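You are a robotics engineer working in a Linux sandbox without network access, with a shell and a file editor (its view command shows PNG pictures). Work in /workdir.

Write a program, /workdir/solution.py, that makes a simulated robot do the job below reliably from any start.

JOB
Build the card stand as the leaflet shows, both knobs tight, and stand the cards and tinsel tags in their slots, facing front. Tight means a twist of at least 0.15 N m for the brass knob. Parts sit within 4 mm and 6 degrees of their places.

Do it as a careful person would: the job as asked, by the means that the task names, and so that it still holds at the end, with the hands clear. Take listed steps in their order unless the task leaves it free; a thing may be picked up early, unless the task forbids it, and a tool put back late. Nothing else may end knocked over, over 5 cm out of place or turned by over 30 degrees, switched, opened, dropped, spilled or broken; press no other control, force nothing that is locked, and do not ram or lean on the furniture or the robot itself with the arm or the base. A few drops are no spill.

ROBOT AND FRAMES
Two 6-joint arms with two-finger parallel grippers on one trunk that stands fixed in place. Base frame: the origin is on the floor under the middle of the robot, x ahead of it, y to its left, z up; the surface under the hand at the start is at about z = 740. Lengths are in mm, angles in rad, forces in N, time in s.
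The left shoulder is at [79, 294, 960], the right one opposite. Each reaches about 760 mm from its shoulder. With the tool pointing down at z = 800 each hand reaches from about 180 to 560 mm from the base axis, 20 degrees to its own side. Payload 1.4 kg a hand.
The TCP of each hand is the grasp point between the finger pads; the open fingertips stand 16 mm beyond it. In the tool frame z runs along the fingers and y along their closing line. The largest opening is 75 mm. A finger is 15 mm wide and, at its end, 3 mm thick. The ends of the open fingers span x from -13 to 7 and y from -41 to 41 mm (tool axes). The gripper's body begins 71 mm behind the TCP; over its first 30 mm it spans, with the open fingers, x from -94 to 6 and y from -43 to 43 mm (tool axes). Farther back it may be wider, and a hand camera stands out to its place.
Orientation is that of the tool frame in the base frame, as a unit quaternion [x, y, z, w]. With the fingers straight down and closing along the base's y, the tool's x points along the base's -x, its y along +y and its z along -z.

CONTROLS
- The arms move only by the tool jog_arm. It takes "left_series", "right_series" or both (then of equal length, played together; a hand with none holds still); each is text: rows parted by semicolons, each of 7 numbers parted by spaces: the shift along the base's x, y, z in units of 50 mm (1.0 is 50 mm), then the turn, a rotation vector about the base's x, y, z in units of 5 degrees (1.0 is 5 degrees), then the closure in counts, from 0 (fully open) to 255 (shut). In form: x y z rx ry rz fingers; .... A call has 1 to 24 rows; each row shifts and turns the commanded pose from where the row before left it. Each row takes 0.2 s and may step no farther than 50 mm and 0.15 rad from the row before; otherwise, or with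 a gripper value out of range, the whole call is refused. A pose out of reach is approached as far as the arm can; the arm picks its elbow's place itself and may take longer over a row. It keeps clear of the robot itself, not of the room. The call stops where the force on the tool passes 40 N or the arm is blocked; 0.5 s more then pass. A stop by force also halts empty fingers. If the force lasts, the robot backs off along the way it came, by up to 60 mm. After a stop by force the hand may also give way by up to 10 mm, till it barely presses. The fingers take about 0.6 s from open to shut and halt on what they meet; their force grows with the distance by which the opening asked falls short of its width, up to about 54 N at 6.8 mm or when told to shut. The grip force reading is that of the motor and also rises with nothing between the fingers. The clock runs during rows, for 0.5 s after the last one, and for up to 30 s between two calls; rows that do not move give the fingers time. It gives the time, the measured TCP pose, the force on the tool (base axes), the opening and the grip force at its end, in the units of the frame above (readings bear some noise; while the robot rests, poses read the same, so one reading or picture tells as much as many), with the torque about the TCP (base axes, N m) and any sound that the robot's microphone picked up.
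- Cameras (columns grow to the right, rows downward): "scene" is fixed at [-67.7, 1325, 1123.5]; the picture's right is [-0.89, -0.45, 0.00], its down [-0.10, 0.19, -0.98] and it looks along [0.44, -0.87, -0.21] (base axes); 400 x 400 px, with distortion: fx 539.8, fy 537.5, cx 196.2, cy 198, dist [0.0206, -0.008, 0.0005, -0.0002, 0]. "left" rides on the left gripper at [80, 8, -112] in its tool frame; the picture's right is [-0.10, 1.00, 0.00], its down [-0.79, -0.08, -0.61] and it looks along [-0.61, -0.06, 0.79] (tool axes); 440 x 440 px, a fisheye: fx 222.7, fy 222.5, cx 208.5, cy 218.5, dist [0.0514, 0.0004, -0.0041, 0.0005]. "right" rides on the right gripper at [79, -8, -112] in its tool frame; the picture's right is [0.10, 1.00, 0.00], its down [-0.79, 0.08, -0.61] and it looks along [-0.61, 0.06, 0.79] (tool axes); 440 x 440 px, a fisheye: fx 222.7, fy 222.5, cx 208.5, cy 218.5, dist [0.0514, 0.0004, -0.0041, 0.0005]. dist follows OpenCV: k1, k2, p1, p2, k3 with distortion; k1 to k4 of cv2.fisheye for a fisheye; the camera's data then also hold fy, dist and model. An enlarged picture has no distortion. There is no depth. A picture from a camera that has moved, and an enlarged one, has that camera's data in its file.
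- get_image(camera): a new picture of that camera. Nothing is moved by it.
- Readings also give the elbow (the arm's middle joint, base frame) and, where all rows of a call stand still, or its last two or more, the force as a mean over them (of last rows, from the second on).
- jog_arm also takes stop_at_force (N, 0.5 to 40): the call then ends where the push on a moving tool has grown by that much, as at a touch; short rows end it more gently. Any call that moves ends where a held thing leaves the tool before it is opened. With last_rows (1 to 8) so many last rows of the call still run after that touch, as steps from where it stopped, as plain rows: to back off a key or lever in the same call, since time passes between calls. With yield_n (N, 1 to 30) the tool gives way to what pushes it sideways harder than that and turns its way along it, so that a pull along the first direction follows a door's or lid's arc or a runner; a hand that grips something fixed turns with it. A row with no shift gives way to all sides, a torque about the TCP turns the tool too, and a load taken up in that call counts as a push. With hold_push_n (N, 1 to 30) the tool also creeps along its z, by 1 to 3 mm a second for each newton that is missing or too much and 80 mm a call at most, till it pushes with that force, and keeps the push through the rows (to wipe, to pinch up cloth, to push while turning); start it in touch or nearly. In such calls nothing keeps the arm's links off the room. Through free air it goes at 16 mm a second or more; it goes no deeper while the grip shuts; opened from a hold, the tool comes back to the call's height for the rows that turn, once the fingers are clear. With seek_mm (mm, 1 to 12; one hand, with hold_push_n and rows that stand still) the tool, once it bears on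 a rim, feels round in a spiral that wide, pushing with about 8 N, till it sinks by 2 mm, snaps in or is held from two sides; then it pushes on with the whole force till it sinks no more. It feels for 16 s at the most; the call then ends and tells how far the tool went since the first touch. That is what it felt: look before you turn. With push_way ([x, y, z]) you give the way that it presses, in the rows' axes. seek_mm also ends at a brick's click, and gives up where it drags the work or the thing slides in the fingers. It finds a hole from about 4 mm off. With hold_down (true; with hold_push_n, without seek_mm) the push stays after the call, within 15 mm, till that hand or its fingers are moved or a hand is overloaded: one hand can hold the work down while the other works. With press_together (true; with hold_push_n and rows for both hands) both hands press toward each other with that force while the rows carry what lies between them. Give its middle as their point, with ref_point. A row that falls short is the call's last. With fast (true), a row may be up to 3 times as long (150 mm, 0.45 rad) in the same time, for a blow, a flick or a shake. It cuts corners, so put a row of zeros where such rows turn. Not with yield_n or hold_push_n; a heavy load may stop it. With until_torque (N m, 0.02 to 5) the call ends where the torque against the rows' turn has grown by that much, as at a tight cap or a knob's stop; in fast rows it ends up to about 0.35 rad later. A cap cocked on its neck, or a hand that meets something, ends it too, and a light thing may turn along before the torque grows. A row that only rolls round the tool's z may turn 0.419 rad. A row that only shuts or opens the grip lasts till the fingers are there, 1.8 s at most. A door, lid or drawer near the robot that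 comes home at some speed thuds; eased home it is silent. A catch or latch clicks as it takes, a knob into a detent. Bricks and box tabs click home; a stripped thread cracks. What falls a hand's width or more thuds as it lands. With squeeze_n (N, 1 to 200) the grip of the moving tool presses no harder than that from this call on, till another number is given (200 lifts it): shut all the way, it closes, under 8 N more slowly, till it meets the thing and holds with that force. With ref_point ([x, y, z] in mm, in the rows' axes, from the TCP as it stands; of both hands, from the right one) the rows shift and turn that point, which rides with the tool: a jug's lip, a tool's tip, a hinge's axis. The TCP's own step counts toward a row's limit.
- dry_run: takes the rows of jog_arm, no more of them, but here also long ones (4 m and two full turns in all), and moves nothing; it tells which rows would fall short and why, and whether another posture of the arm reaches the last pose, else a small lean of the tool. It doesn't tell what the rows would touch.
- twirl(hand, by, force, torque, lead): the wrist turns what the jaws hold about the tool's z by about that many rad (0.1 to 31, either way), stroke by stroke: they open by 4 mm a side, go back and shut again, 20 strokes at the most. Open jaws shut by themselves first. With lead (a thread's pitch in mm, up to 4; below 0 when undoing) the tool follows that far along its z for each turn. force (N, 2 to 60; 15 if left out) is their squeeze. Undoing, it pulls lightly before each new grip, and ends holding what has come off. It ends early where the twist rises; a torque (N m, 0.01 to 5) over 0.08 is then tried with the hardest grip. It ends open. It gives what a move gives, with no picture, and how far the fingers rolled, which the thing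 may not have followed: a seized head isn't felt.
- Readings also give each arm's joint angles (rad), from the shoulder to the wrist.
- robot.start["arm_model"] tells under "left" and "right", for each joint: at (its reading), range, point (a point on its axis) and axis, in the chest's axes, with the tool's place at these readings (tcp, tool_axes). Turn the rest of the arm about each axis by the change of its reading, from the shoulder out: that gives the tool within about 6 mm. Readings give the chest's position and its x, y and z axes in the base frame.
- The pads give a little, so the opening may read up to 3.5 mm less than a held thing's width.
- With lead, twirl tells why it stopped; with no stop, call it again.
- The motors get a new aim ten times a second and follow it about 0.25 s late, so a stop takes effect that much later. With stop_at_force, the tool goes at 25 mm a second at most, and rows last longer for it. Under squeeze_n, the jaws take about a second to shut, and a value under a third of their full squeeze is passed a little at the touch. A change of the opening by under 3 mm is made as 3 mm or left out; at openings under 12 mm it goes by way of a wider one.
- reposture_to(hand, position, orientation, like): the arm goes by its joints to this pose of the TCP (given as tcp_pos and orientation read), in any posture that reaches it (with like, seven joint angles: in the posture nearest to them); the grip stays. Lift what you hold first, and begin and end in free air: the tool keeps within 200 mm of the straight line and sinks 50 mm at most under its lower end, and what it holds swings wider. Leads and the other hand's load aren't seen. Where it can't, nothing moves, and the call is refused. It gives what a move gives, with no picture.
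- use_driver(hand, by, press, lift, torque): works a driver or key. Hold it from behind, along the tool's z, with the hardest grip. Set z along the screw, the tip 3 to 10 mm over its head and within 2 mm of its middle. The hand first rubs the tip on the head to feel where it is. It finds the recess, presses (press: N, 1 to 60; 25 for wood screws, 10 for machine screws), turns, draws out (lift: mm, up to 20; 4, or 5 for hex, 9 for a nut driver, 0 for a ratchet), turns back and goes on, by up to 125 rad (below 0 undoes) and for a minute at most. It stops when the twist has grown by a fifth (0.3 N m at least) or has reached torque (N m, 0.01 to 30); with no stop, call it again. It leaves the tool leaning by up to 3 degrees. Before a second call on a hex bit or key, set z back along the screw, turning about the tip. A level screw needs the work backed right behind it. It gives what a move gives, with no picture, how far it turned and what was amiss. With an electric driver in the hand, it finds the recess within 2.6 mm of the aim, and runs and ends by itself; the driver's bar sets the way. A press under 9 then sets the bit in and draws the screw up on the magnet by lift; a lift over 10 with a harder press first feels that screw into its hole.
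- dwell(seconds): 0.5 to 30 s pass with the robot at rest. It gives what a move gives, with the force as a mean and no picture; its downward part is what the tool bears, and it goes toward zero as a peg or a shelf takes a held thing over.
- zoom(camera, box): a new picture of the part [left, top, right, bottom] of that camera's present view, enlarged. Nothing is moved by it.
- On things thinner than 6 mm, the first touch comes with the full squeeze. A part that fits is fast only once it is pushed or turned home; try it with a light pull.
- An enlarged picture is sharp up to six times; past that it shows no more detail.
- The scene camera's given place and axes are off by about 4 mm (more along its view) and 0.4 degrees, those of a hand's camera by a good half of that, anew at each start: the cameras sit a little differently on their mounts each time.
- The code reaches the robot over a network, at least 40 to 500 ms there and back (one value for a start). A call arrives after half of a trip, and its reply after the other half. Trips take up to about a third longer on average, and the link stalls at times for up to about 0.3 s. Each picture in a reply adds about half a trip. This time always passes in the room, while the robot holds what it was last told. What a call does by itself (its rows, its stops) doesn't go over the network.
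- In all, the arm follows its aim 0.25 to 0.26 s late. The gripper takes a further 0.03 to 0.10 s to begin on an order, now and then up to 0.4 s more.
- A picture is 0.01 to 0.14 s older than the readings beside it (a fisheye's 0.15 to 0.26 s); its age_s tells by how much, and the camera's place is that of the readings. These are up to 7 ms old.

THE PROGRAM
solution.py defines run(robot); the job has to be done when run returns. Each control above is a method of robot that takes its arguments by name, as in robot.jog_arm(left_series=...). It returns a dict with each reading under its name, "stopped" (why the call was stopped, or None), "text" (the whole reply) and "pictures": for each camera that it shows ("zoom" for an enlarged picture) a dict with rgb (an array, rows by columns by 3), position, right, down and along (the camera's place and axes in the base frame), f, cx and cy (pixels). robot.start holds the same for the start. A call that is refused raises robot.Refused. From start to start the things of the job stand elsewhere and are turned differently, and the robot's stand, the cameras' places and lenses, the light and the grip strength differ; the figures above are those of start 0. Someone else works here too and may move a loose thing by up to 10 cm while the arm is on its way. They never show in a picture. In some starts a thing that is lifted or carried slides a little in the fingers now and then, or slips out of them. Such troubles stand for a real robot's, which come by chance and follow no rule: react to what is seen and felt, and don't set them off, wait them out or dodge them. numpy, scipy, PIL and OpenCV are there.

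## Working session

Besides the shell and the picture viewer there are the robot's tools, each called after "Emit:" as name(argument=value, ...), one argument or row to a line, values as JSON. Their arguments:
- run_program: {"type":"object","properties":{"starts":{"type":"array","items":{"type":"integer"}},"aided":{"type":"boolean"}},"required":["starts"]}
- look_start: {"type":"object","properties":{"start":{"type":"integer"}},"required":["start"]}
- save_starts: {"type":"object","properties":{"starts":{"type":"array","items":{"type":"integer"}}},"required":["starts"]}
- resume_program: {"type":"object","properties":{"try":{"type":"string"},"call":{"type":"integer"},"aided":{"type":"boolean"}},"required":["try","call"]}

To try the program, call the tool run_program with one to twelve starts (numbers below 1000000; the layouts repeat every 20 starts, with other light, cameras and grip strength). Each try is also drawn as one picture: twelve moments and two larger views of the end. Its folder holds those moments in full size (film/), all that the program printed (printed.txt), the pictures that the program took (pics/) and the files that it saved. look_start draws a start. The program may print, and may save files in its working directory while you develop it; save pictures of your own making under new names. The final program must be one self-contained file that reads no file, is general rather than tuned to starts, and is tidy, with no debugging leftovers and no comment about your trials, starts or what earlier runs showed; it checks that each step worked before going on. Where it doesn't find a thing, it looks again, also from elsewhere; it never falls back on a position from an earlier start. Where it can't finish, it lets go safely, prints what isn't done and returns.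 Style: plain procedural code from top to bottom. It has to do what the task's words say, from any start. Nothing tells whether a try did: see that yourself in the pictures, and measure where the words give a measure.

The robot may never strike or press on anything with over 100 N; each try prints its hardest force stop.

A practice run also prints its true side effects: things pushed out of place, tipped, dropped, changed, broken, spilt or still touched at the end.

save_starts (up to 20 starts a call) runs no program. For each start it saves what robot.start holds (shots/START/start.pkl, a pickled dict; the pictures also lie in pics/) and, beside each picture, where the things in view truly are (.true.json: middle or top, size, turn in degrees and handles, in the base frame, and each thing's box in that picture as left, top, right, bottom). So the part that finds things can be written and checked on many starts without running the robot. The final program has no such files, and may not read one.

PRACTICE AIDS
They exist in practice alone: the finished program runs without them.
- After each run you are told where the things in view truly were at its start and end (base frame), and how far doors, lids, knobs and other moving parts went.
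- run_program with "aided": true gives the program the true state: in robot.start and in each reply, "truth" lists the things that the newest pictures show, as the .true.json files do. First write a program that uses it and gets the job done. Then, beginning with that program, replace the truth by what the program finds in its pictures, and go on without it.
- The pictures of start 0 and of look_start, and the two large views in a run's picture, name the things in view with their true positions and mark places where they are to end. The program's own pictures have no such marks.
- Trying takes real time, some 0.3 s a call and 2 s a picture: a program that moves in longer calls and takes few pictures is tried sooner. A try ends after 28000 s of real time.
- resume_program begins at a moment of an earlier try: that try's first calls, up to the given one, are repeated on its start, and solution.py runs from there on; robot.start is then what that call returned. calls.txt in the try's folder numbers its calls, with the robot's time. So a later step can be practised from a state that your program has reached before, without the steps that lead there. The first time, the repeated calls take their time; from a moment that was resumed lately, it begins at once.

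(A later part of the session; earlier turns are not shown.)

```bash
cd /workdir/dev && cat p1_math.py p2_vision.py
```

```text
from functools import lru_cache
from itertools import product
from types import SimpleNamespace

import cv2
import numpy as np
from scipy.linalg import block_diag
from scipy.sparse.csgraph import dijkstra
from scipy.spatial import ConvexHull
from scipy.spatial.transform import Rotation
from scipy.ndimage import gaussian_filter1d, maximum_filter

HANDS = ("left", "right")
TABLE_Z = 740.0
DEG = np.pi / 180


# ---------------------------------------------------------------- poses (4 x 4, mm)

def frame(rot=None, pos=(0, 0, 0)):
    T = np.eye(4)
    if rot is not None:
        T[:3, :3] = rot
    T[:3, 3] = pos
    return T


def rot_of(vector):
    return cv2.Rodrigues(np.asarray(vector, float))[0]


def shift(x, y, z):
    return frame(None, (x, y, z))


def turn_x(deg):
    return frame(rot_of((deg * DEG, 0, 0)))


def turn_y(deg):
    return frame(rot_of((0, deg * DEG, 0)))


def turn_z(deg):
    return frame(rot_of((0, 0, deg * DEG)))


def inv(T):
    return frame(T[:3, :3].T, -T[:3, :3].T @ T[:3, 3])


def step_pose(d):
    """The pose of a small step (shift, rotation vector)."""
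    return frame(rot_of(d[3:]), d[:3])


def rotvec(R):
    axis = np.array([R[2, 1] - R[1, 2], R[0, 2] - R[2, 0], R[1, 0] - R[0, 1]]) / 2
    sine, cosine = np.linalg.norm(axis), (np.trace(R) - 1) / 2
    if cosine < -0.9:
        return Rotation.from_matrix(R).as_rotvec()
    return axis if sine < 1e-9 else axis * np.arctan2(sine, cosine) / sine


def pose_step(T):
    return np.concatenate([T[:3, 3], rotvec(T[:3, :3])])


def adjoint(T):
    """Carries a small step from T's own axes to those of its parent."""
    R, (x, y, z) = T[:3, :3], T[:3, 3]
    A = np.zeros((6, 6))
    A[:3, :3] = A[3:, 3:] = R
    A[:3, 3:] = np.array([[0, -z, y], [z, 0, -x], [-y, x, 0]]) @ R
    return A


def apply(T, points):
    return np.asarray(points, float) @ T[:3, :3].T + T[:3, 3]


def unit(v):
    return v / np.maximum(np.linalg.norm(v, axis=-1, keepdims=True), 1e-9)


def heading(T):
    return np.arctan2(T[1, 0], T[0, 0]) / DEG


def spread(mm, deg):
    """A covariance of a pose from standard deviations along and about its axes."""
    return np.diag(np.concatenate([np.ones(3) * mm, np.ones(3) * deg * DEG]) ** 2)


# ---------------------------------------------------------------- arm kinematics

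SIDE = {"left": 1, "right": -1}
SHOULDER_OUT, UPPER_ARM, FOREARM, WRIST_LINK, TCP_BACK, TCP_ASIDE = 20.2, 263.9, (245.0, 60.1), 71.9, 168.4, 43.9
JOINT_LOW = np.array([-2.58, -1.53, 0.035, -1.535, 0.1, -2.059])
JOINT_HIGH = np.array([3.01, 2.05, 3.05, 1.535, 3.04, 2.059])


def arm_chain(hand, q):
    """The tool's pose, and a point on each joint's axis and that axis."""
    s = SIDE[hand]
    steps = [((60, 300 * s, 960), (0, 0, -s), q[0]),
             ((SHOULDER_OUT, 0, 0), (0, 1, 0), q[1]),
             ((0, 0, UPPER_ARM), (0, 1, 0), q[2]),
             ((-FOREARM[1], 0, FOREARM[0]), (0, 1, 0), q[3]),
             ((0, 0, WRIST_LINK), (-s, 0, 0), q[4] - np.pi / 2),
             ((0, 0, 0), (0, 0, -s), q[5])]
    R, p, points, axes = np.eye(3), np.zeros(3), [], []
    for offset, axis, angle in steps:
        p = p + R @ offset
        points.append(p)
        axes.append(R @ axis)
        R = R @ rot_of(np.multiply(axis, angle))
    return frame(R, p + R @ (TCP_ASIDE, 0, TCP_BACK)), np.array(points), np.array(axes)


def arm_pose(hand, q):
    return arm_chain(hand, q)[0]


def arm_jacobian(hand, q):
    """The tool's step in its own axes for a turn of each joint."""
    T, points, axes = arm_chain(hand, q)
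    return np.vstack([(np.cross(axes, T[:3, 3] - points) @ T[:3, :3]).T, (axes @ T[:3, :3]).T])


def arm_joints(hand, T):
    """Joint angles (elbow up) for a pose of the tool, and the room to the nearest limit in rad."""
    s = SIDE[hand]
    wrist = apply(T, (-TCP_ASIDE, 0, -TCP_BACK)) - (60, 300 * s, 960)
    head = np.arctan2(wrist[1], wrist[0])
    R = rot_of((0, 0, -head)) @ T[:3, :3]
    pitch = np.arctan2(R[0, 2], R[2, 2])
    swing = np.arcsin(np.clip(R[1, 2], -1, 1))
    roll = np.arctan2(R[1, 0], R[1, 1])
    out = np.hypot(wrist[0], wrist[1]) - SHOULDER_OUT - WRIST_LINK * np.sin(pitch)
    up = wrist[2] - WRIST_LINK * np.cos(pitch)
    fore, far = np.hypot(*FOREARM), np.hypot(out, up)
    bend = np.arccos(np.clip((far ** 2 - UPPER_ARM ** 2 - fore ** 2) / (2 * UPPER_ARM * fore), -1, 1))
    lift = np.arctan2(out, up) - np.arctan2(fore * np.sin(bend), UPPER_ARM + fore * np.cos(bend))
    elbow = bend + np.arctan2(FOREARM[1], FOREARM[0])
    nod = (pitch - lift - elbow + np.pi) % (2 * np.pi) - np.pi
    q = np.array([-s * head, lift, elbow, nod, np.pi / 2 + s * swing, -s * roll])
    room = min(np.min(q - JOINT_LOW), np.min(JOINT_HIGH - q), (UPPER_ARM + fore - far) / 100)
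    return q, room


def tool_pose(pos, yaw=0.0, pitch=0.0, toward=0.0):
    """The tool turned by yaw from pointing down, then its fingers swung by pitch toward a heading."""
    return shift(*pos) @ turn_z(toward) @ turn_y(-pitch) @ turn_z(yaw - toward) @ turn_y(180)


# ---------------------------------------------------------------- models made of convex solids

def hull(points, colour, kind="solid"):
    """A convex piece. A "mark" is no obstacle, a "shiny" one shows only its outline, a "rough" one no edge."""
    points = np.array(points, float)
    h = ConvexHull(points)
    planes = h.equations[np.unique(h.equations.round(5) + 0.0, axis=0, return_index=True)[1]]
    edges = [points[np.delete(simplex, k)] for i, simplex in enumerate(h.simplices)
             for k, j in enumerate(h.neighbors[i]) if i < j and h.equations[i, :3] @ h.equations[j, :3] < 0.999]
    return dict(points=points, planes=planes, edges=[] if kind == "rough" else edges, colour=colour, kind=kind)


def box(xs, ys, zs, colour, kind="solid"):
    return hull([(x, y, z) for x in xs for y in ys for z in zs], colour, kind)


def prism(outline, axis, ends, colour, kind="solid"):
    return hull([np.insert(np.array(p, float), axis, end) for p in outline for end in ends], colour, kind)


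def around(middle, size):
    return middle - size / 2, middle + size / 2


def disc(radius, corners, y=0.0):
    return [(radius * np.cos(a), y + radius * np.sin(a)) for a in np.arange(corners) * 2 * np.pi / corners]


def make_model(pieces, blocks=None):
    """Pieces to be seen, and six-sided blocks to keep clear of (the pieces' own, if none are given)."""
    most = max(len(p["planes"]) for p in pieces)
    points = np.vstack([p["points"] for p in pieces])
    blocks = [p if len(p["points"]) == 8 else box(*zip(p["points"].min(0), p["points"].max(0)), 0)
              for p in blocks or pieces if p["kind"] != "mark"]
    return dict(planes=np.array([p["planes"][np.arange(most) % len(p["planes"])] for p in pieces]),
                colours=np.array([p["colour"] for p in pieces], float),
                shade=np.array([0.0 if p["kind"] == "shiny" else 0.33 for p in pieces]),
                edges=np.array([e for p in pieces for e in p["edges"]]).reshape(-1, 2, 3),
                middles=np.array([p["points"].mean(0) + np.ptp(p["points"], axis=0) * t for p in pieces for t in (-0.3, 0, 0.3)]),
                low=points.min(0), high=points.max(0),
                blocks=np.array([np.vstack([b["planes"], np.insert(b["points"], 3, 1, 1)]) for b in blocks]))


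def cast(scene, rays, up):
    """What rays from the camera meet in a scene of (model, pose): depth, shaded colour, index."""
    depth, colour, index = np.full(len(rays), 1e5), np.zeros((len(rays), 3)), np.full(len(rays), -1)
    for i, (model, C) in enumerate(scene):
        origin, d = inv(C)[:3, 3], rays @ C[:3, :3] + 1e-12
        a, b = (model["low"] - origin) / d, (model["high"] - origin) / d
        near, far = np.minimum(a, b).max(1), np.maximum(a, b).min(1)
        k = np.flatnonzero((near <= far) & (far > 0) & (near < depth))
        if not len(k):
            continue
        normals = model["planes"][..., :3]
        slope = (d[k] @ normals.reshape(-1, 3).T).reshape(len(k), *normals.shape[:2]) + 3e-11
        t = -(normals @ origin + model["planes"][..., 3]) / slope
        entry = np.where(slope < 0, t, -1e9)
        first = entry.max(2)
        first[(first > np.where(slope > 0, t, 1e9).min(2)) | (first < 0)] = 1e6
        solid, row = first.argmin(1), np.arange(len(k))
        hit = first[row, solid] < depth[k]
        rise = normals[solid, entry[row, solid].argmax(1)] @ (up @ C[:3, :3])
        shaded = model["colours"][solid] * (1 + model["shade"][solid] * (rise - 1))[:, None]
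        depth[k[hit]], colour[k[hit]], index[k[hit]] = first[row, solid][hit], shaded[hit], i
    return depth, colour, index


# ---------------------------------------------------------------- pictures

def prepare(picture, gain=1.0):
    """Adds the balanced, smoothed image and the camera's pose as it is read."""
    axes = np.array([picture["right"], picture["down"], picture["along"]], float).T
    u, _, vt = np.linalg.svd(axes)
    return dict(picture, image=cv2.GaussianBlur((picture["rgb"] * gain).astype(np.float32), (0, 0), 0.6),
                pose=frame(u @ vt, picture["position"]))


def project(pic, P):
    """Pixels of points given in the camera's axes."""
    x, y, z = P[..., 0], P[..., 1], P[..., 2]
    k = pic.get("dist")
    if pic.get("model") == "fisheye":
        r = np.maximum(np.hypot(x, y), 1e-9)
        t = np.minimum(np.arctan2(r, z), 1.7)
        s = t * (1 + k[0] * t ** 2 + k[1] * t ** 4 + k[2] * t ** 6 + k[3] * t ** 8) / r
    else:
        s = 1 / np.maximum(z, 1e-3)
        if k is not None:
            r2 = np.minimum((x * x + y * y) * s * s, 0.6)
            s = s * (1 + k[0] * r2 + k[1] * r2 ** 2)
    return np.stack([pic["cx"] - 0.5 + pic["f"] * x * s, pic["cy"] - 0.5 + pic.get("fy", pic["f"]) * y * s], -1)


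def in_picture(pic, uv, margin=3):
    size = pic["image"].shape[0]
    inside = (uv.min(-1) > margin) & (uv.max(-1) < size - 1 - margin)
    if pic.get("model") == "fisheye":
        inside &= np.hypot(uv[..., 0] - pic["cx"], uv[..., 1] - pic["cy"]) < 232 - margin
    return inside


def sample(pic, uv):
    flat = uv.reshape(-1, uv.shape[-2], 2).astype(np.float32)
    values = cv2.remap(pic["image"], flat[..., 0], flat[..., 1], cv2.INTER_LINEAR, borderMode=cv2.BORDER_REPLICATE)
    return values.reshape(*uv.shape[:-1], 3)


# ---------------------------------------------------------------- fitting a model's edges to pictures

def edge_points(pic, scene, group, up, spacing=7):
    """Points on the visible edges of the group's models: how each moves across its edge in the picture
    with a step of the group's first model, and the colours on its two sides."""
    C = scene[group[0]][1]
    edges = np.concatenate([apply(inv(C) @ scene[i][1], scene[i][0]["edges"]) for i in group])
    start, span = edges[:, 0], edges[:, 1] - edges[:, 0]
    gap = max(1.5, spacing * max(np.linalg.norm(apply(C, start), axis=1).min(), 120) / pic["f"])
    counts = np.maximum(1, np.round(np.linalg.norm(span, axis=1) / gap)).astype(int)
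    edge = np.repeat(np.arange(len(counts)), counts)
    part = (np.arange(len(edge)) - np.repeat(np.cumsum(counts) - counts, counts) + 0.5) / counts[edge]
    local = start[edge] + span[edge] * part[:, None]
    P, way = apply(C, local), unit(span[edge]) @ C[:3, :3].T
    uv = project(pic, P)
    along = project(pic, P + way) - uv
    extent = np.linalg.norm(along, axis=1) * np.linalg.norm(span[edge], axis=1)
    keep = np.flatnonzero(in_picture(pic, uv) & (P[:, 2] > 10) & (extent > 3.5))
    keep = keep[cast(scene, unit(P[keep]), up)[0] > np.linalg.norm(P[keep], axis=1) - 0.4]
    rays, aside = unit(P[keep]), unit(np.cross(P[keep], way[keep]))
    (_, minus, hit_minus), (_, plus, hit_plus) = [cast(scene, unit(rays + s * aside / pic["f"]), up) for s in (-0.5, 0.5)]
    contrast = np.linalg.norm(plus - minus, axis=1) / (np.linalg.norm(plus + minus, axis=1) + 1)
    good = (contrast > 0.04) & (np.minimum(hit_minus, hit_plus) >= 0) & (np.isin(hit_minus, group) | np.isin(hit_plus, group))
    keep, aside = keep[good], aside[good]
    if len(keep) < 3:
        return None
    P, uv, along = P[keep], uv[keep], unit(along[keep])
    normal = along[:, ::-1] * (-1, 1)
    slope = np.stack([((project(pic, P + 0.1 * e) - uv) * normal).sum(1) / 0.1 for e in np.eye(3)], 1)
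    sign = np.sign((slope * aside).sum(1))[:, None]
    slope = slope * sign @ C[:3, :3]
    return dict(J=np.hstack([slope, np.cross(local[keep], slope)]), uv=uv, along=along, normal=normal * sign,
                extent=extent[keep], plus=plus[good], minus=minus[good], local=local[keep], edge=edge[keep],
                share=0.5 / np.sqrt(np.bincount(edge[keep])[edge[keep]]))


def edge_samples(pic, scene, group, up, cov):
    """The edge points, each with the strongest edges of the right colours that the picture shows across it."""
    found = edge_points(pic, scene, group, up)
    if not found:
        return None
    J, uv, along, normal, extent, plus, minus = (found[k] for k in "J uv along normal extent plus minus".split())
    reach = int(np.clip(3 * np.sqrt(np.percentile((J @ cov * J).sum(1), 90)) + 4, 6, 70))
    line = uv[:, None] + normal[:, None] * np.arange(-reach, reach + 1)[:, None]
    width = np.minimum(extent / 4, 2.5)[:, None, None] * along[:, None]
    rgb = sum(sample(pic, line + s * width) for s in (-1, -0.5, 0, 0.5, 1)) / 5
    shading = 0.12 * (plus[:, :, None] * plus[:, None] + minus[:, :, None] * minus[:, None])
    noise = (0.004 * (plus + minus).sum(1) ** 2 / 3 + 20)[:, None, None] * np.eye(3)
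    weights = unit(np.linalg.solve(shading + noise, (plus - minus)[..., None])[..., 0])
    response = np.gradient((rgb * weights[:, None]).sum(2), axis=1)
    level = gaussian_filter1d(np.linalg.norm(rgb, axis=2), 3, axis=1) + 40
    strength = np.clip((response / level - 0.006) / 0.05, 0, None)
    left, right = np.roll(response, 1, 1), np.roll(response, -1, 1)
    peak = (response > left) & (response >= right) & in_picture(pic, line, 1)
    peak[:, [0, -1]] = False
    strength = np.where(peak, strength / (1 + strength), 0)
    offset = np.arange(-reach, reach + 1) + (right - left) / np.maximum(2 * (2 * response - left - right), 1e-6) * peak
    best = np.argsort(-strength, axis=1)[:, :8]
    return dict(found, offset=np.take_along_axis(offset, best, 1), strength=np.take_along_axis(strength, best, 1))


def edge_match(found, moved, sigma):
    """How well each sample, moved by so many pixels, lies on an edge, and where that edge is."""
    pull = found["strength"] * np.exp(-0.5 * ((found["offset"] - moved[:, None]) / sigma) ** 2)
    total = pull.sum(1)
    return total, (pull * found["offset"]).sum(1) / (total + 1e-9)


def slide_to_edges(found, d, mean, prior, sigmas):
    """Moves the step d to the nearest good match of the edges; gives it with its information and score."""
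    J = found["J"]
    for sigma in sigmas:
        total, goal = edge_match(found, J @ d, sigma)
        weight = total / (total + 0.15) * found["share"] / sigma ** 2
        information = J.T @ (J * weight[:, None])
        d = np.linalg.solve(information + prior, J.T @ (weight * goal) + prior @ mean)
    total = edge_match(found, J @ d, 1.0)[0]
    score = (np.log1p(np.minimum(total, 1) / 0.15) * found["share"]).sum() - 0.5 * (d - mean) @ prior @ (d - mean)
    return d, information, score


def search_starts(found, mean, cov, count):
    """The best of many steps drawn from the prior."""
    J = found["J"]
    pick = np.unique(np.linspace(0, len(J) - 1, 300).astype(int))
    scale = np.sqrt((J @ cov * J).sum(1).mean())
    sigma = max(1.0, scale / 4)
    grid = np.arange(-80, 81)
    table = found["strength"][pick, :, None] * np.exp(-0.5 * ((found["offset"][pick, :, None] - grid) / sigma) ** 2)
    table = np.log1p(table.max(1) / 0.15) * found["share"][pick, None] * len(J) / len(pick)
    draws = np.random.default_rng(0).standard_normal((6000 if scale > 3 else 600, 6))
    steps = mean + 1.2 * draws @ np.linalg.cholesky(cov).T
    cells = np.clip(np.round(steps @ J[pick].T).astype(int) + 80, 0, 160)
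    score = table[np.arange(len(pick)), cells].sum(1) - 0.3 * (draws ** 2).sum(1)
    return [np.zeros(6)] + list(steps[np.argsort(-score)[:count]]), sigma


def fit_model(pics, scene, group, up, cov):
    """Fits a rigid group of the scene to pictures from one place. Gives the step from its expected pose,
    what the pictures tell of that step, the share of edge points that lie on an edge, and their weight."""
    expected = scene[group[0]][1]
    cov = cov + spread(0.02, 0.01)
    C, prior, window = expected, np.linalg.inv(cov), cov
    for stage in range(4):
        moved = [(model, C @ inv(expected) @ T if i in group else T) for i, (model, T) in enumerate(scene)]
        parts = [p for p in (edge_samples(pic, moved, group, up, window) for pic in pics) if p]
        if not parts:
            return np.zeros(6), np.zeros((6, 6)), 0.0, 0
        found = {key: np.concatenate([p[key] for p in parts]) for key in parts[0]}
        mean = pose_step(inv(C) @ expected)
        starts, sigma = search_starts(found, mean, cov, 10) if stage == 0 else ([np.zeros(6)], 2.0 if stage == 1 else 1.0)
        sigmas = list(np.geomspace(sigma, 1.0, 6)) + [0.8, 0.7, 0.7]
        d, information, _ = max((slide_to_edges(found, s, mean, prior, sigmas) for s in starts), key=lambda r: r[2])
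        C = C @ step_pose(d)
        window = cov * 0.05
        if stage and np.abs(found["J"] @ d).mean() < 0.4:
            break
    total = edge_match(found, found["J"] @ d, 0.8)[0]
    matched = ((total > 0.08) * found["share"]).sum() / found["share"].sum()
    return pose_step(inv(expected) @ C), information, matched, found["share"].sum()


# ---------------------------------------------------------------- colours, and the search for a thing on the table

def seen_colours(pic, scene, index, up, count=400):
    """The expected and the true colours of points on a model, as far as they are in view."""
    model, C = scene[index]
    rays = unit(apply(C, np.random.default_rng(0).uniform(model["low"], model["high"], (count, 3))))
    uv = project(pic, rays)
    _, expected, hit = cast(scene, rays, up)
    keep = in_picture(pic, uv) & (hit == index) & (rays[:, 2] > 0)
    return expected[keep], sample(pic, uv[None])[0][keep]


def colour_match(seen, expected):
    """From 0 to 1: hue counts for much, brightness for little."""
    red, green, blue = np.moveaxis(np.log((seen + 12) / (expected + 12)), -1, 0)
    level = (red + green + blue) / 3
    return np.exp(-((red - level) ** 2 + (green - level) ** 2 + (blue - level) ** 2) / 0.08 - level ** 2 / 0.8)


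def template(group, eye):
    """Of a group of (model, pose) as seen from a point: points on level edges with their headings,
    and points on faces with their colours."""
    scene, up = [(model, shift(*-eye) @ T) for model, T in group], np.array([0, 0, 1.0])
    edges = np.concatenate([apply(T, model["edges"]) for model, T in group])
    edges = edges[(np.abs(edges[:, 0, 2] - edges[:, 1, 2]) < 0.1) & (np.linalg.norm(edges[:, 1] - edges[:, 0], axis=1) > 12)]
    rim = np.array([[*(a + (b - a) * t), np.arctan2(b[1] - a[1], b[0] - a[0])] for a, b in edges
                    for t in np.linspace(0, 1, 2 + int(np.sqrt(np.linalg.norm(b - a)) / 2))[1:-1]])
    rays = rim[:, :3] - eye
    rim = rim[cast(scene, unit(rays), up)[0] > np.linalg.norm(rays, axis=1) - 0.5]
    rng = np.random.default_rng(0)
    rays = unit(np.vstack([apply(T, [*rng.uniform(m["low"], m["high"], (4 + 20 // len(group), 3)), *m["middles"]])
                           for m, T in scene]))
    depth, colours, hit = cast(scene, rays, up)
    return rim, (eye + rays * depth[:, None])[hit >= 0], colours[hit >= 0]


def search_plane(pic, camera, pattern, middle, reach, headings, count):
    """The likeliest places and headings of a template on the table, within reach of a point."""
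    rim, face, colours = pattern
    cell, inner = 4.0, int(reach / 4)
    border = int(np.linalg.norm(np.vstack([rim[:, :2], face[:, :2]]), axis=1).max() / cell) + 2
    steps = np.arange(-inner - border, inner + border + 1) * cell
    grid = np.stack(np.meshgrid(middle[0] + steps, middle[1] + steps, indexing="ij"), -1)

    @lru_cache(maxsize=None)
    def flattened(level):
        P = apply(inv(camera), np.insert(grid, 2, TABLE_Z + 7 * level, 2)).astype(np.float32)
        uv = project(pic, P)
        rgb = sample(pic, uv)
        return rgb, in_picture(pic, uv), np.gradient(np.log(rgb + 20), axis=(0, 1))

    @lru_cache(maxsize=None)
    def edges_along(level, way):
        _, inside, (gx, gy) = flattened(level)
        sine, cosine = np.sin(way * np.pi / 12), np.cos(way * np.pi / 12)
        across, along = (np.sqrt(cv2.transform(g * g, np.ones((1, 3)))) for g in (gy * cosine - gx * sine, gx * cosine + gy * sine))
        return cv2.GaussianBlur(np.clip(across - 0.5 * along, 0, 0.15) / 0.15 * inside, (0, 0), 0.8)

    @lru_cache(maxsize=None)
    def likeness(level, colour):
        rgb, inside, _ = flattened(level)
        return cv2.GaussianBlur(colour_match(rgb, np.array(colour, np.float32)) * inside, (0, 0), 0.8)

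    tints = [likeness(round(p[2] / 7), tuple(np.round(c / 8) * 8)) for p, c in zip(face, colours)]
    scores = np.zeros((len(headings), 2 * inner + 1, 2 * inner + 1), np.float32)
    for score, angle in zip(scores, headings):
        lines = [edges_along(round(p[2] / 7), round((p[3] + angle * DEG) * 12 / np.pi) % 12) for p in rim]
        for layers, points in ((lines, rim), (tints, face)):
            cells = np.round(apply(turn_z(angle), points[:, :3])[:, :2] / cell).astype(int) + border
            score += sum(layer[i:i + len(score), j:j + len(score)] for layer, (i, j) in zip(layers, cells)) / len(points)
    peaks = np.argwhere(scores == maximum_filter(scores, (5, 7, 7)))
    peaks = peaks[np.argsort(-scores[tuple(peaks.T)])[:count]]
    return [(scores[a, i, j], shift(*grid[border + i, border + j], TABLE_Z) @ turn_z(headings[a])) for a, i, j in peaks]
```

```bash
cd /workdir/dev && cat p3_models.py p4_world.py
```

```text
# ---------------------------------------------------------------- the parts
# A part's model has x through its thickness, y along its length and z up from its foot.

WOOD, PINE, TRAY, DARK, WHITE = (160, 128, 85), (230, 200, 125), (178, 130, 78), (70, 55, 35), (235, 232, 195)
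RED, GREEN, BLUE, BRASS, BLACK = (155, 55, 48), (70, 128, 80), (59, 78, 108), (130, 90, 22), (55, 55, 48)
CARD_THICK = 2.8


def slot_marks(top, length, middles, colour):
    return [box(around(0, 3.4), around(y, length), (top, top + 0.05), colour, "mark") for y in middles]


def base_model():
    pieces = [box((-85, 85), (-170, 170), (0, 22), PINE), box((-85.05, -85), (-70, 70), (4, 18), (210, 90, 75), "mark")]
    for s in (-1, 1):
        pieces += [box(around(65, 32), around(s * 148, 32), (22, 56), PINE),
                   box(around(65, 14.8), around(s * 148, 14.8), (56, 56.05), DARK, "mark"),
                   box((-78.8, 42.2), around(s * 118, 10.2), (22, 22.05), DARK, "mark")]
    return make_model(pieces)


def side_model():
    pieces, blocks = [], []
    for y, top in ((40, 40), (0, 78), (-40, 116)):
        pieces += [box((-4.5, 4.5), (y - 20, y + 20), (0, top - 8), WHITE)]
        pieces += [box((-4.5, 4.5), (y + s * 11.4, y + s * 20), (top - 8, top), WHITE) for s in (-1, 1)]
        blocks += [box((-4.5, 4.5), (y - 20, y + 20), (0, top), WHITE)]
    return make_model(pieces, blocks)


def rail_model(colour, length, middles):
    pieces = [box((-11, 11), (-165, 165), (6, 26), colour)]
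    pieces += [box((-11, 11), ys, (0, 6), colour) for ys in ((-165, -123), (-113, 113), (123, 165))]
    return make_model(pieces + slot_marks(26, length, middles, np.multiply(colour, 0.45)),
                      [box((-11, 11), (-165, 165), (0, 26), colour)])


def bar_model():
    holes = [prism(disc(4.3, 8, y), 2, ends, (110, 110, 95), "mark") for y in (-148, 148) for ends in ((20, 20.05), (-0.05, 0))]
    return make_model([box((-11, 11), (-165, 165), (0, 20), WHITE)] + slot_marks(20, 179, [0], (110, 110, 95)) + holes)


def post_model():
    shaft = [(a * w, b * w, z) for a in (-1, 1) for b in (-1, 1) for w, z in ((5.5, 0), (7, 4), (7, 170))]
    return make_model([hull(shaft, (250, 210, 135)), prism(disc(3, 8), 2, (170, 198), (90, 70, 35), "shiny")])


def knob_model():
    rings = ((13, 0), (13, 16), (10.4, 22), (5, 25.5))
    return make_model([hull([(x, y, z) for r, z in rings for x, y in disc(r, 16)], BRASS, "shiny")],
                      [box((-13, 13), (-13, 13), (0, 26), BRASS)])


def card_model(width, height, colour):
    return make_model([box(around(0, CARD_THICK), around(0, width), (0, height), colour)])


def tag_model(colour):
    outline = [(s * y, z) for s in (-1, 1) for y, z in ((35.5, 0), (35.5, 83), (20, 99))]
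    face = [(s * y, z) for s in (-1, 1) for y, z in ((33, 2.5), (33, 82), (19, 96.5))]
    front = -CARD_THICK / 2
    card, tinsel = prism(outline, 0, (front, -front), (200, 70, 45)), box((-9, 0), (-20, 20), (28, 68), GREEN)
    return make_model([card, prism(face, 0, (front - 0.05, front), colour, "mark")], [card, tinsel])


@lru_cache(maxsize=None)
def hand_model(opening):
    pieces = [box((-97, 8), (-43, 43), (-89, -68), BLACK, "rough"), box((-75, -14), (-31, 31), (-150, -89), BLACK, "rough"),
              box((-14, 75), (-12, 12), (-133, -117), BLACK, "rough"), box((75, 104), (-21, 21), (-140, -117), BLACK, "rough")]
    sections = ((16, -7, 3), (-15, -33, 7), (-52, -90, 23), (-68, -97, 23))
    for s in (-1, 1):
        for pair in zip(sections, sections[1:]):
            pieces.append(hull([(x, s * (opening / 2 + y), z) for z, back, thick in pair
                                for x in (back, 7.5) for y in (0, thick)], BLACK, "rough"))
    return make_model(pieces, pieces[:3] + [box((72, 104), (-21, 21), (-140, -105), BLACK)] + pieces[4:])


WRIST = make_model([box((-42, 42), (-38, 38), (-36, 105), BLACK, "rough")])
FOREARM_LINK = make_model([box((-100, -20), (-40, 40), (-40, 200), WHITE, "rough"),
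                           box((-90, 36), (-42, 42), (200, 281), BLACK, "rough")])
UPPER_LINK = make_model([box((-45, 45), (-50, 50), (-45, 305), WHITE, "rough")])
TABLE = make_model([box((-3000, 3000), (-3000, 3000), (TABLE_Z - 300, TABLE_Z), WOOD, "rough")])
TRUNK = make_model([box((-200, 125), (-370, 370), (TABLE_Z, 950), BLACK, "rough"),
                    box((-200, 110), (-170, 170), (950, 1600), BLACK, "rough")])
LEAFLET = make_model([hull([(x, y, z) for y in (30, 560) for x, z in ((145, 0), (230, 320), (400, 0), (400, 320))], WHITE)])
TUB = make_model([box((160, 420), (-340, -108), (0, 120), WHITE)])
RACK = make_model([box((-35, 305), (-82, 168), (0, 20), TRAY)])
POST_TRAY = make_model([box((-41, 41), (-162, 106), (0, 9), TRAY)])

BEAMS = ("red rail", "green rail", "blue rail", "bar")
MODELS = {"base": base_model(), "side": side_model(), "post": post_model(), "bar": bar_model(), "knob": knob_model(),
          "red rail": rail_model(RED, 73, (-118.5, -39.5, 39.5, 118.5)), "green rail": rail_model(GREEN, 73, (-79, 0, 79)),
          "blue rail": rail_model(BLUE, 141, (-75, 75)), "winter card": card_model(178, 127, (245, 250, 220)),
          "navy card": card_model(140, 108, (72, 82, 101)), "yellow card": card_model(140, 108, (260, 248, 185)),
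          "green tag": tag_model((56, 115, 55)), "white tag": tag_model((185, 165, 135)),
          "rack": RACK, "post tray": POST_TRAY}


# ---------------------------------------------------------------- what is known of the world
# One Kalman filter holds the errors of both arms and the pose of each thing and camera on its parent.

now = SimpleNamespace()
ARM_SPREAD = np.concatenate([DEG * np.array([0.8, 0.6, 0.6, 2, 2, 2]),               # joint offsets
                             DEG * np.array([0.01, 0.06, 0.06, 0.3, 0.3, 0.3]),      # give for each N m
                             [5, 5, 5], [0.3 * DEG] * 3, [2, 2, 2],                  # shoulder, forearm
                             [0.6] * 3, [0.15 * DEG] * 3])                           # the rest; changes with posture


def add_state(cov):
    n = len(now.cov)
    now.cov = block_diag(now.cov, cov)
    return slice(n, len(now.cov))


def add_thing(name, kind, parent, pose, cov):
    now.things[name] = SimpleNamespace(kind=kind, parent=parent, pose=pose, at=add_state(cov), done=False)


def read_pose(hand):
    return frame(Rotation.from_quat(now.reply[hand + "_orientation"]).as_matrix(), now.reply[hand + "_tcp_pos"])


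def read_joints(hand):
    return np.array(now.reply[hand + "_joint angles"])[[0, 1, 3, 4, 5, 6]]


def begin(robot):
    now.robot, now.reply, now.cov, now.things, now.arms = robot, robot.start, np.zeros((0, 0)), {}, {}
    now.rng, now.furniture = np.random.default_rng(0), [(TABLE, np.eye(4)), (TRUNK, np.eye(4))]
    now.lenses = {camera: prepare(picture) for camera, picture in robot.start["pictures"].items()}
    now.gains = {camera: np.ones(3) for camera in now.lenses}
    for hand in HANDS:
        now.arms[hand] = SimpleNamespace(error=np.zeros(len(ARM_SPREAD)), at=add_state(np.diag(ARM_SPREAD ** 2)),
                                         aim=read_pose(hand), sag=np.zeros(6), opening=75.0, held=None)
        mount = inv(read_pose(hand)) @ now.lenses[hand]["pose"]
        add_thing(hand + " camera", None, hand, mount, spread(1.5, 0.25))
    add_thing("scene camera", None, None, now.lenses["scene"]["pose"], spread(5, 0.5))


def arm_truth(hand, q):
    """Where the tool truly is at these readings, and its step for each of the arm's errors."""
    error = now.arms[hand].error
    T, points, axes = arm_chain(hand, q)
    middles = [points[0], (points[1] + points[2]) / 2, (points[2] + points[3]) / 2, (points[3] + points[4]) / 2,
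               points[4], apply(T, (-44, 0, -115))]
    mass = np.array([0, 1.4, 1.0, 0.45, 0.4, 0.7])
    torque = np.array([np.cross(mass[j:] @ (middles[j:] - points[j]), (0, 0, -0.00981)) @ axes[j] for j in range(6)])
    q = q + error[:6] + error[6:12] * torque
    T, J = arm_pose(hand, q), arm_jacobian(hand, q)
    forearm = turn_z(-SIDE[hand] * q[0] / DEG) @ turn_y((q[1] + q[2]) / DEG)
    slope = np.hstack([J, J * torque, adjoint(inv(T) @ shift(*points[0])), adjoint(inv(T) @ forearm)[:, :3], np.eye(6)])
    return T @ step_pose(slope[:, 12:] @ error[12:]), slope


def locate(name):
    """The pose of a thing or hand, and its step for each entry of the filter's state."""
    slope = np.zeros((6, len(now.cov)))
    if name is None:
        return np.eye(4), slope
    if name in HANDS:
        q = read_joints(name)
        T, slope[:, now.arms[name].at] = arm_truth(name, q)
        return T @ inv(arm_pose(name, q)) @ read_pose(name), slope
    thing = now.things[name]
    T, slope = locate(thing.parent)
    slope = adjoint(inv(thing.pose)) @ slope
    slope[:, thing.at] = np.eye(6)
    return T @ thing.pose, slope


def pose_of(name):
    return locate(name)[0]


def relation(name, other):
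    """The pose of a thing as seen from another, with its slope and covariance."""
    (T, slope), (origin, origin_slope) = locate(name), locate(other)
    T = inv(origin) @ T
    slope = slope - adjoint(inv(T)) @ origin_slope
    return T, slope, slope @ now.cov @ slope.T


def correct(slope, step, information):
    """Takes in a measured step; information is the inverse of its covariance and may be singular."""
    gain = now.cov @ slope.T @ np.linalg.solve(np.eye(6) + information @ slope @ now.cov @ slope.T, information)
    change = gain @ step
    now.cov -= gain @ slope @ now.cov
    now.cov = (now.cov + now.cov.T) / 2
    for arm in now.arms.values():
        arm.error += change[arm.at]
    for thing in now.things.values():
        thing.pose = thing.pose @ step_pose(change[thing.at])


def loosen(name, mm, deg):
    """The thing may have moved by this much along and about its own axes."""
    at = now.things[name].at
    now.cov[at, at] += spread(mm, deg)


def attach(name, parent):
    """The thing rides on another parent from now on."""
    thing = now.things[name]
    thing.pose, slope, _ = relation(name, parent)
    thing.parent = parent
    now.cov[thing.at] = slope @ now.cov
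    now.cov[:, thing.at] = now.cov @ slope.T


def put(name, parent, pose, cov):
    """Forgets where the thing was."""
    thing = now.things[name]
    thing.parent, thing.pose = parent, pose
    now.cov[thing.at] = now.cov[:, thing.at] = 0
    now.cov[thing.at, thing.at] = cov


def arm_moved(hand, turned):
    """The part of the arm's error that no model explains drifts as the joints turn."""
    arm = now.arms[hand]
    keep, rest = np.exp(-turned / 0.5), slice(arm.at.stop - 6, arm.at.stop)
    arm.error[-6:] *= keep
    now.cov[rest] *= keep
    now.cov[:, rest] *= keep
    now.cov[rest, rest] += np.diag(ARM_SPREAD[-6:] ** 2) * (1 - keep ** 2) + spread(0.1, 0.04) * (turned > 0)


def riders(name):
    """The thing and all that rides on it."""
    return [name] + [n for child, thing in now.things.items() if thing.parent == name and thing.kind for n in riders(child)]


def arm_links(hand, q, opening):
    """The arm's models and their poses at true joint angles."""
    T, points, _ = arm_chain(hand, q)
    mount, plane = shift(*now.arms[hand].error[12:15]), turn_z(-SIDE[hand] * q[0] / DEG)
    links = [(hand_model(round(opening)), mount @ T)]
    for model, j in ((WRIST, 3), (FOREARM_LINK, 2), (UPPER_LINK, 1)):
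        links.append((model, mount @ shift(*points[j]) @ plane @ turn_y(q[1:j + 1].sum() / DEG)))
    return links


def joints_for(hand, T):
    """True joint angles for a true pose of the tool, and the room that their readings leave to the limits."""
    error = now.arms[hand].error
    q, room = arm_joints(hand, shift(*-error[12:15]) @ T)
    return q, min(room + 0.02, np.min(q - error[:6] - JOINT_LOW), np.min(JOINT_HIGH - q + error[:6]))


def joints_now(hand):
    return joints_for(hand, pose_of(hand))[0]


def world_scene():
    """The names of all things, and the models and poses of these, the table and the arms."""
    names = [name for name, thing in now.things.items() if thing.kind]
    scene = [(MODELS[now.things[name].kind], pose_of(name)) for name in names] + [(TABLE, np.eye(4))]
    for hand in HANDS:
        scene += arm_links(hand, joints_now(hand), now.reply[hand + "_width"])
    return names, scene
```

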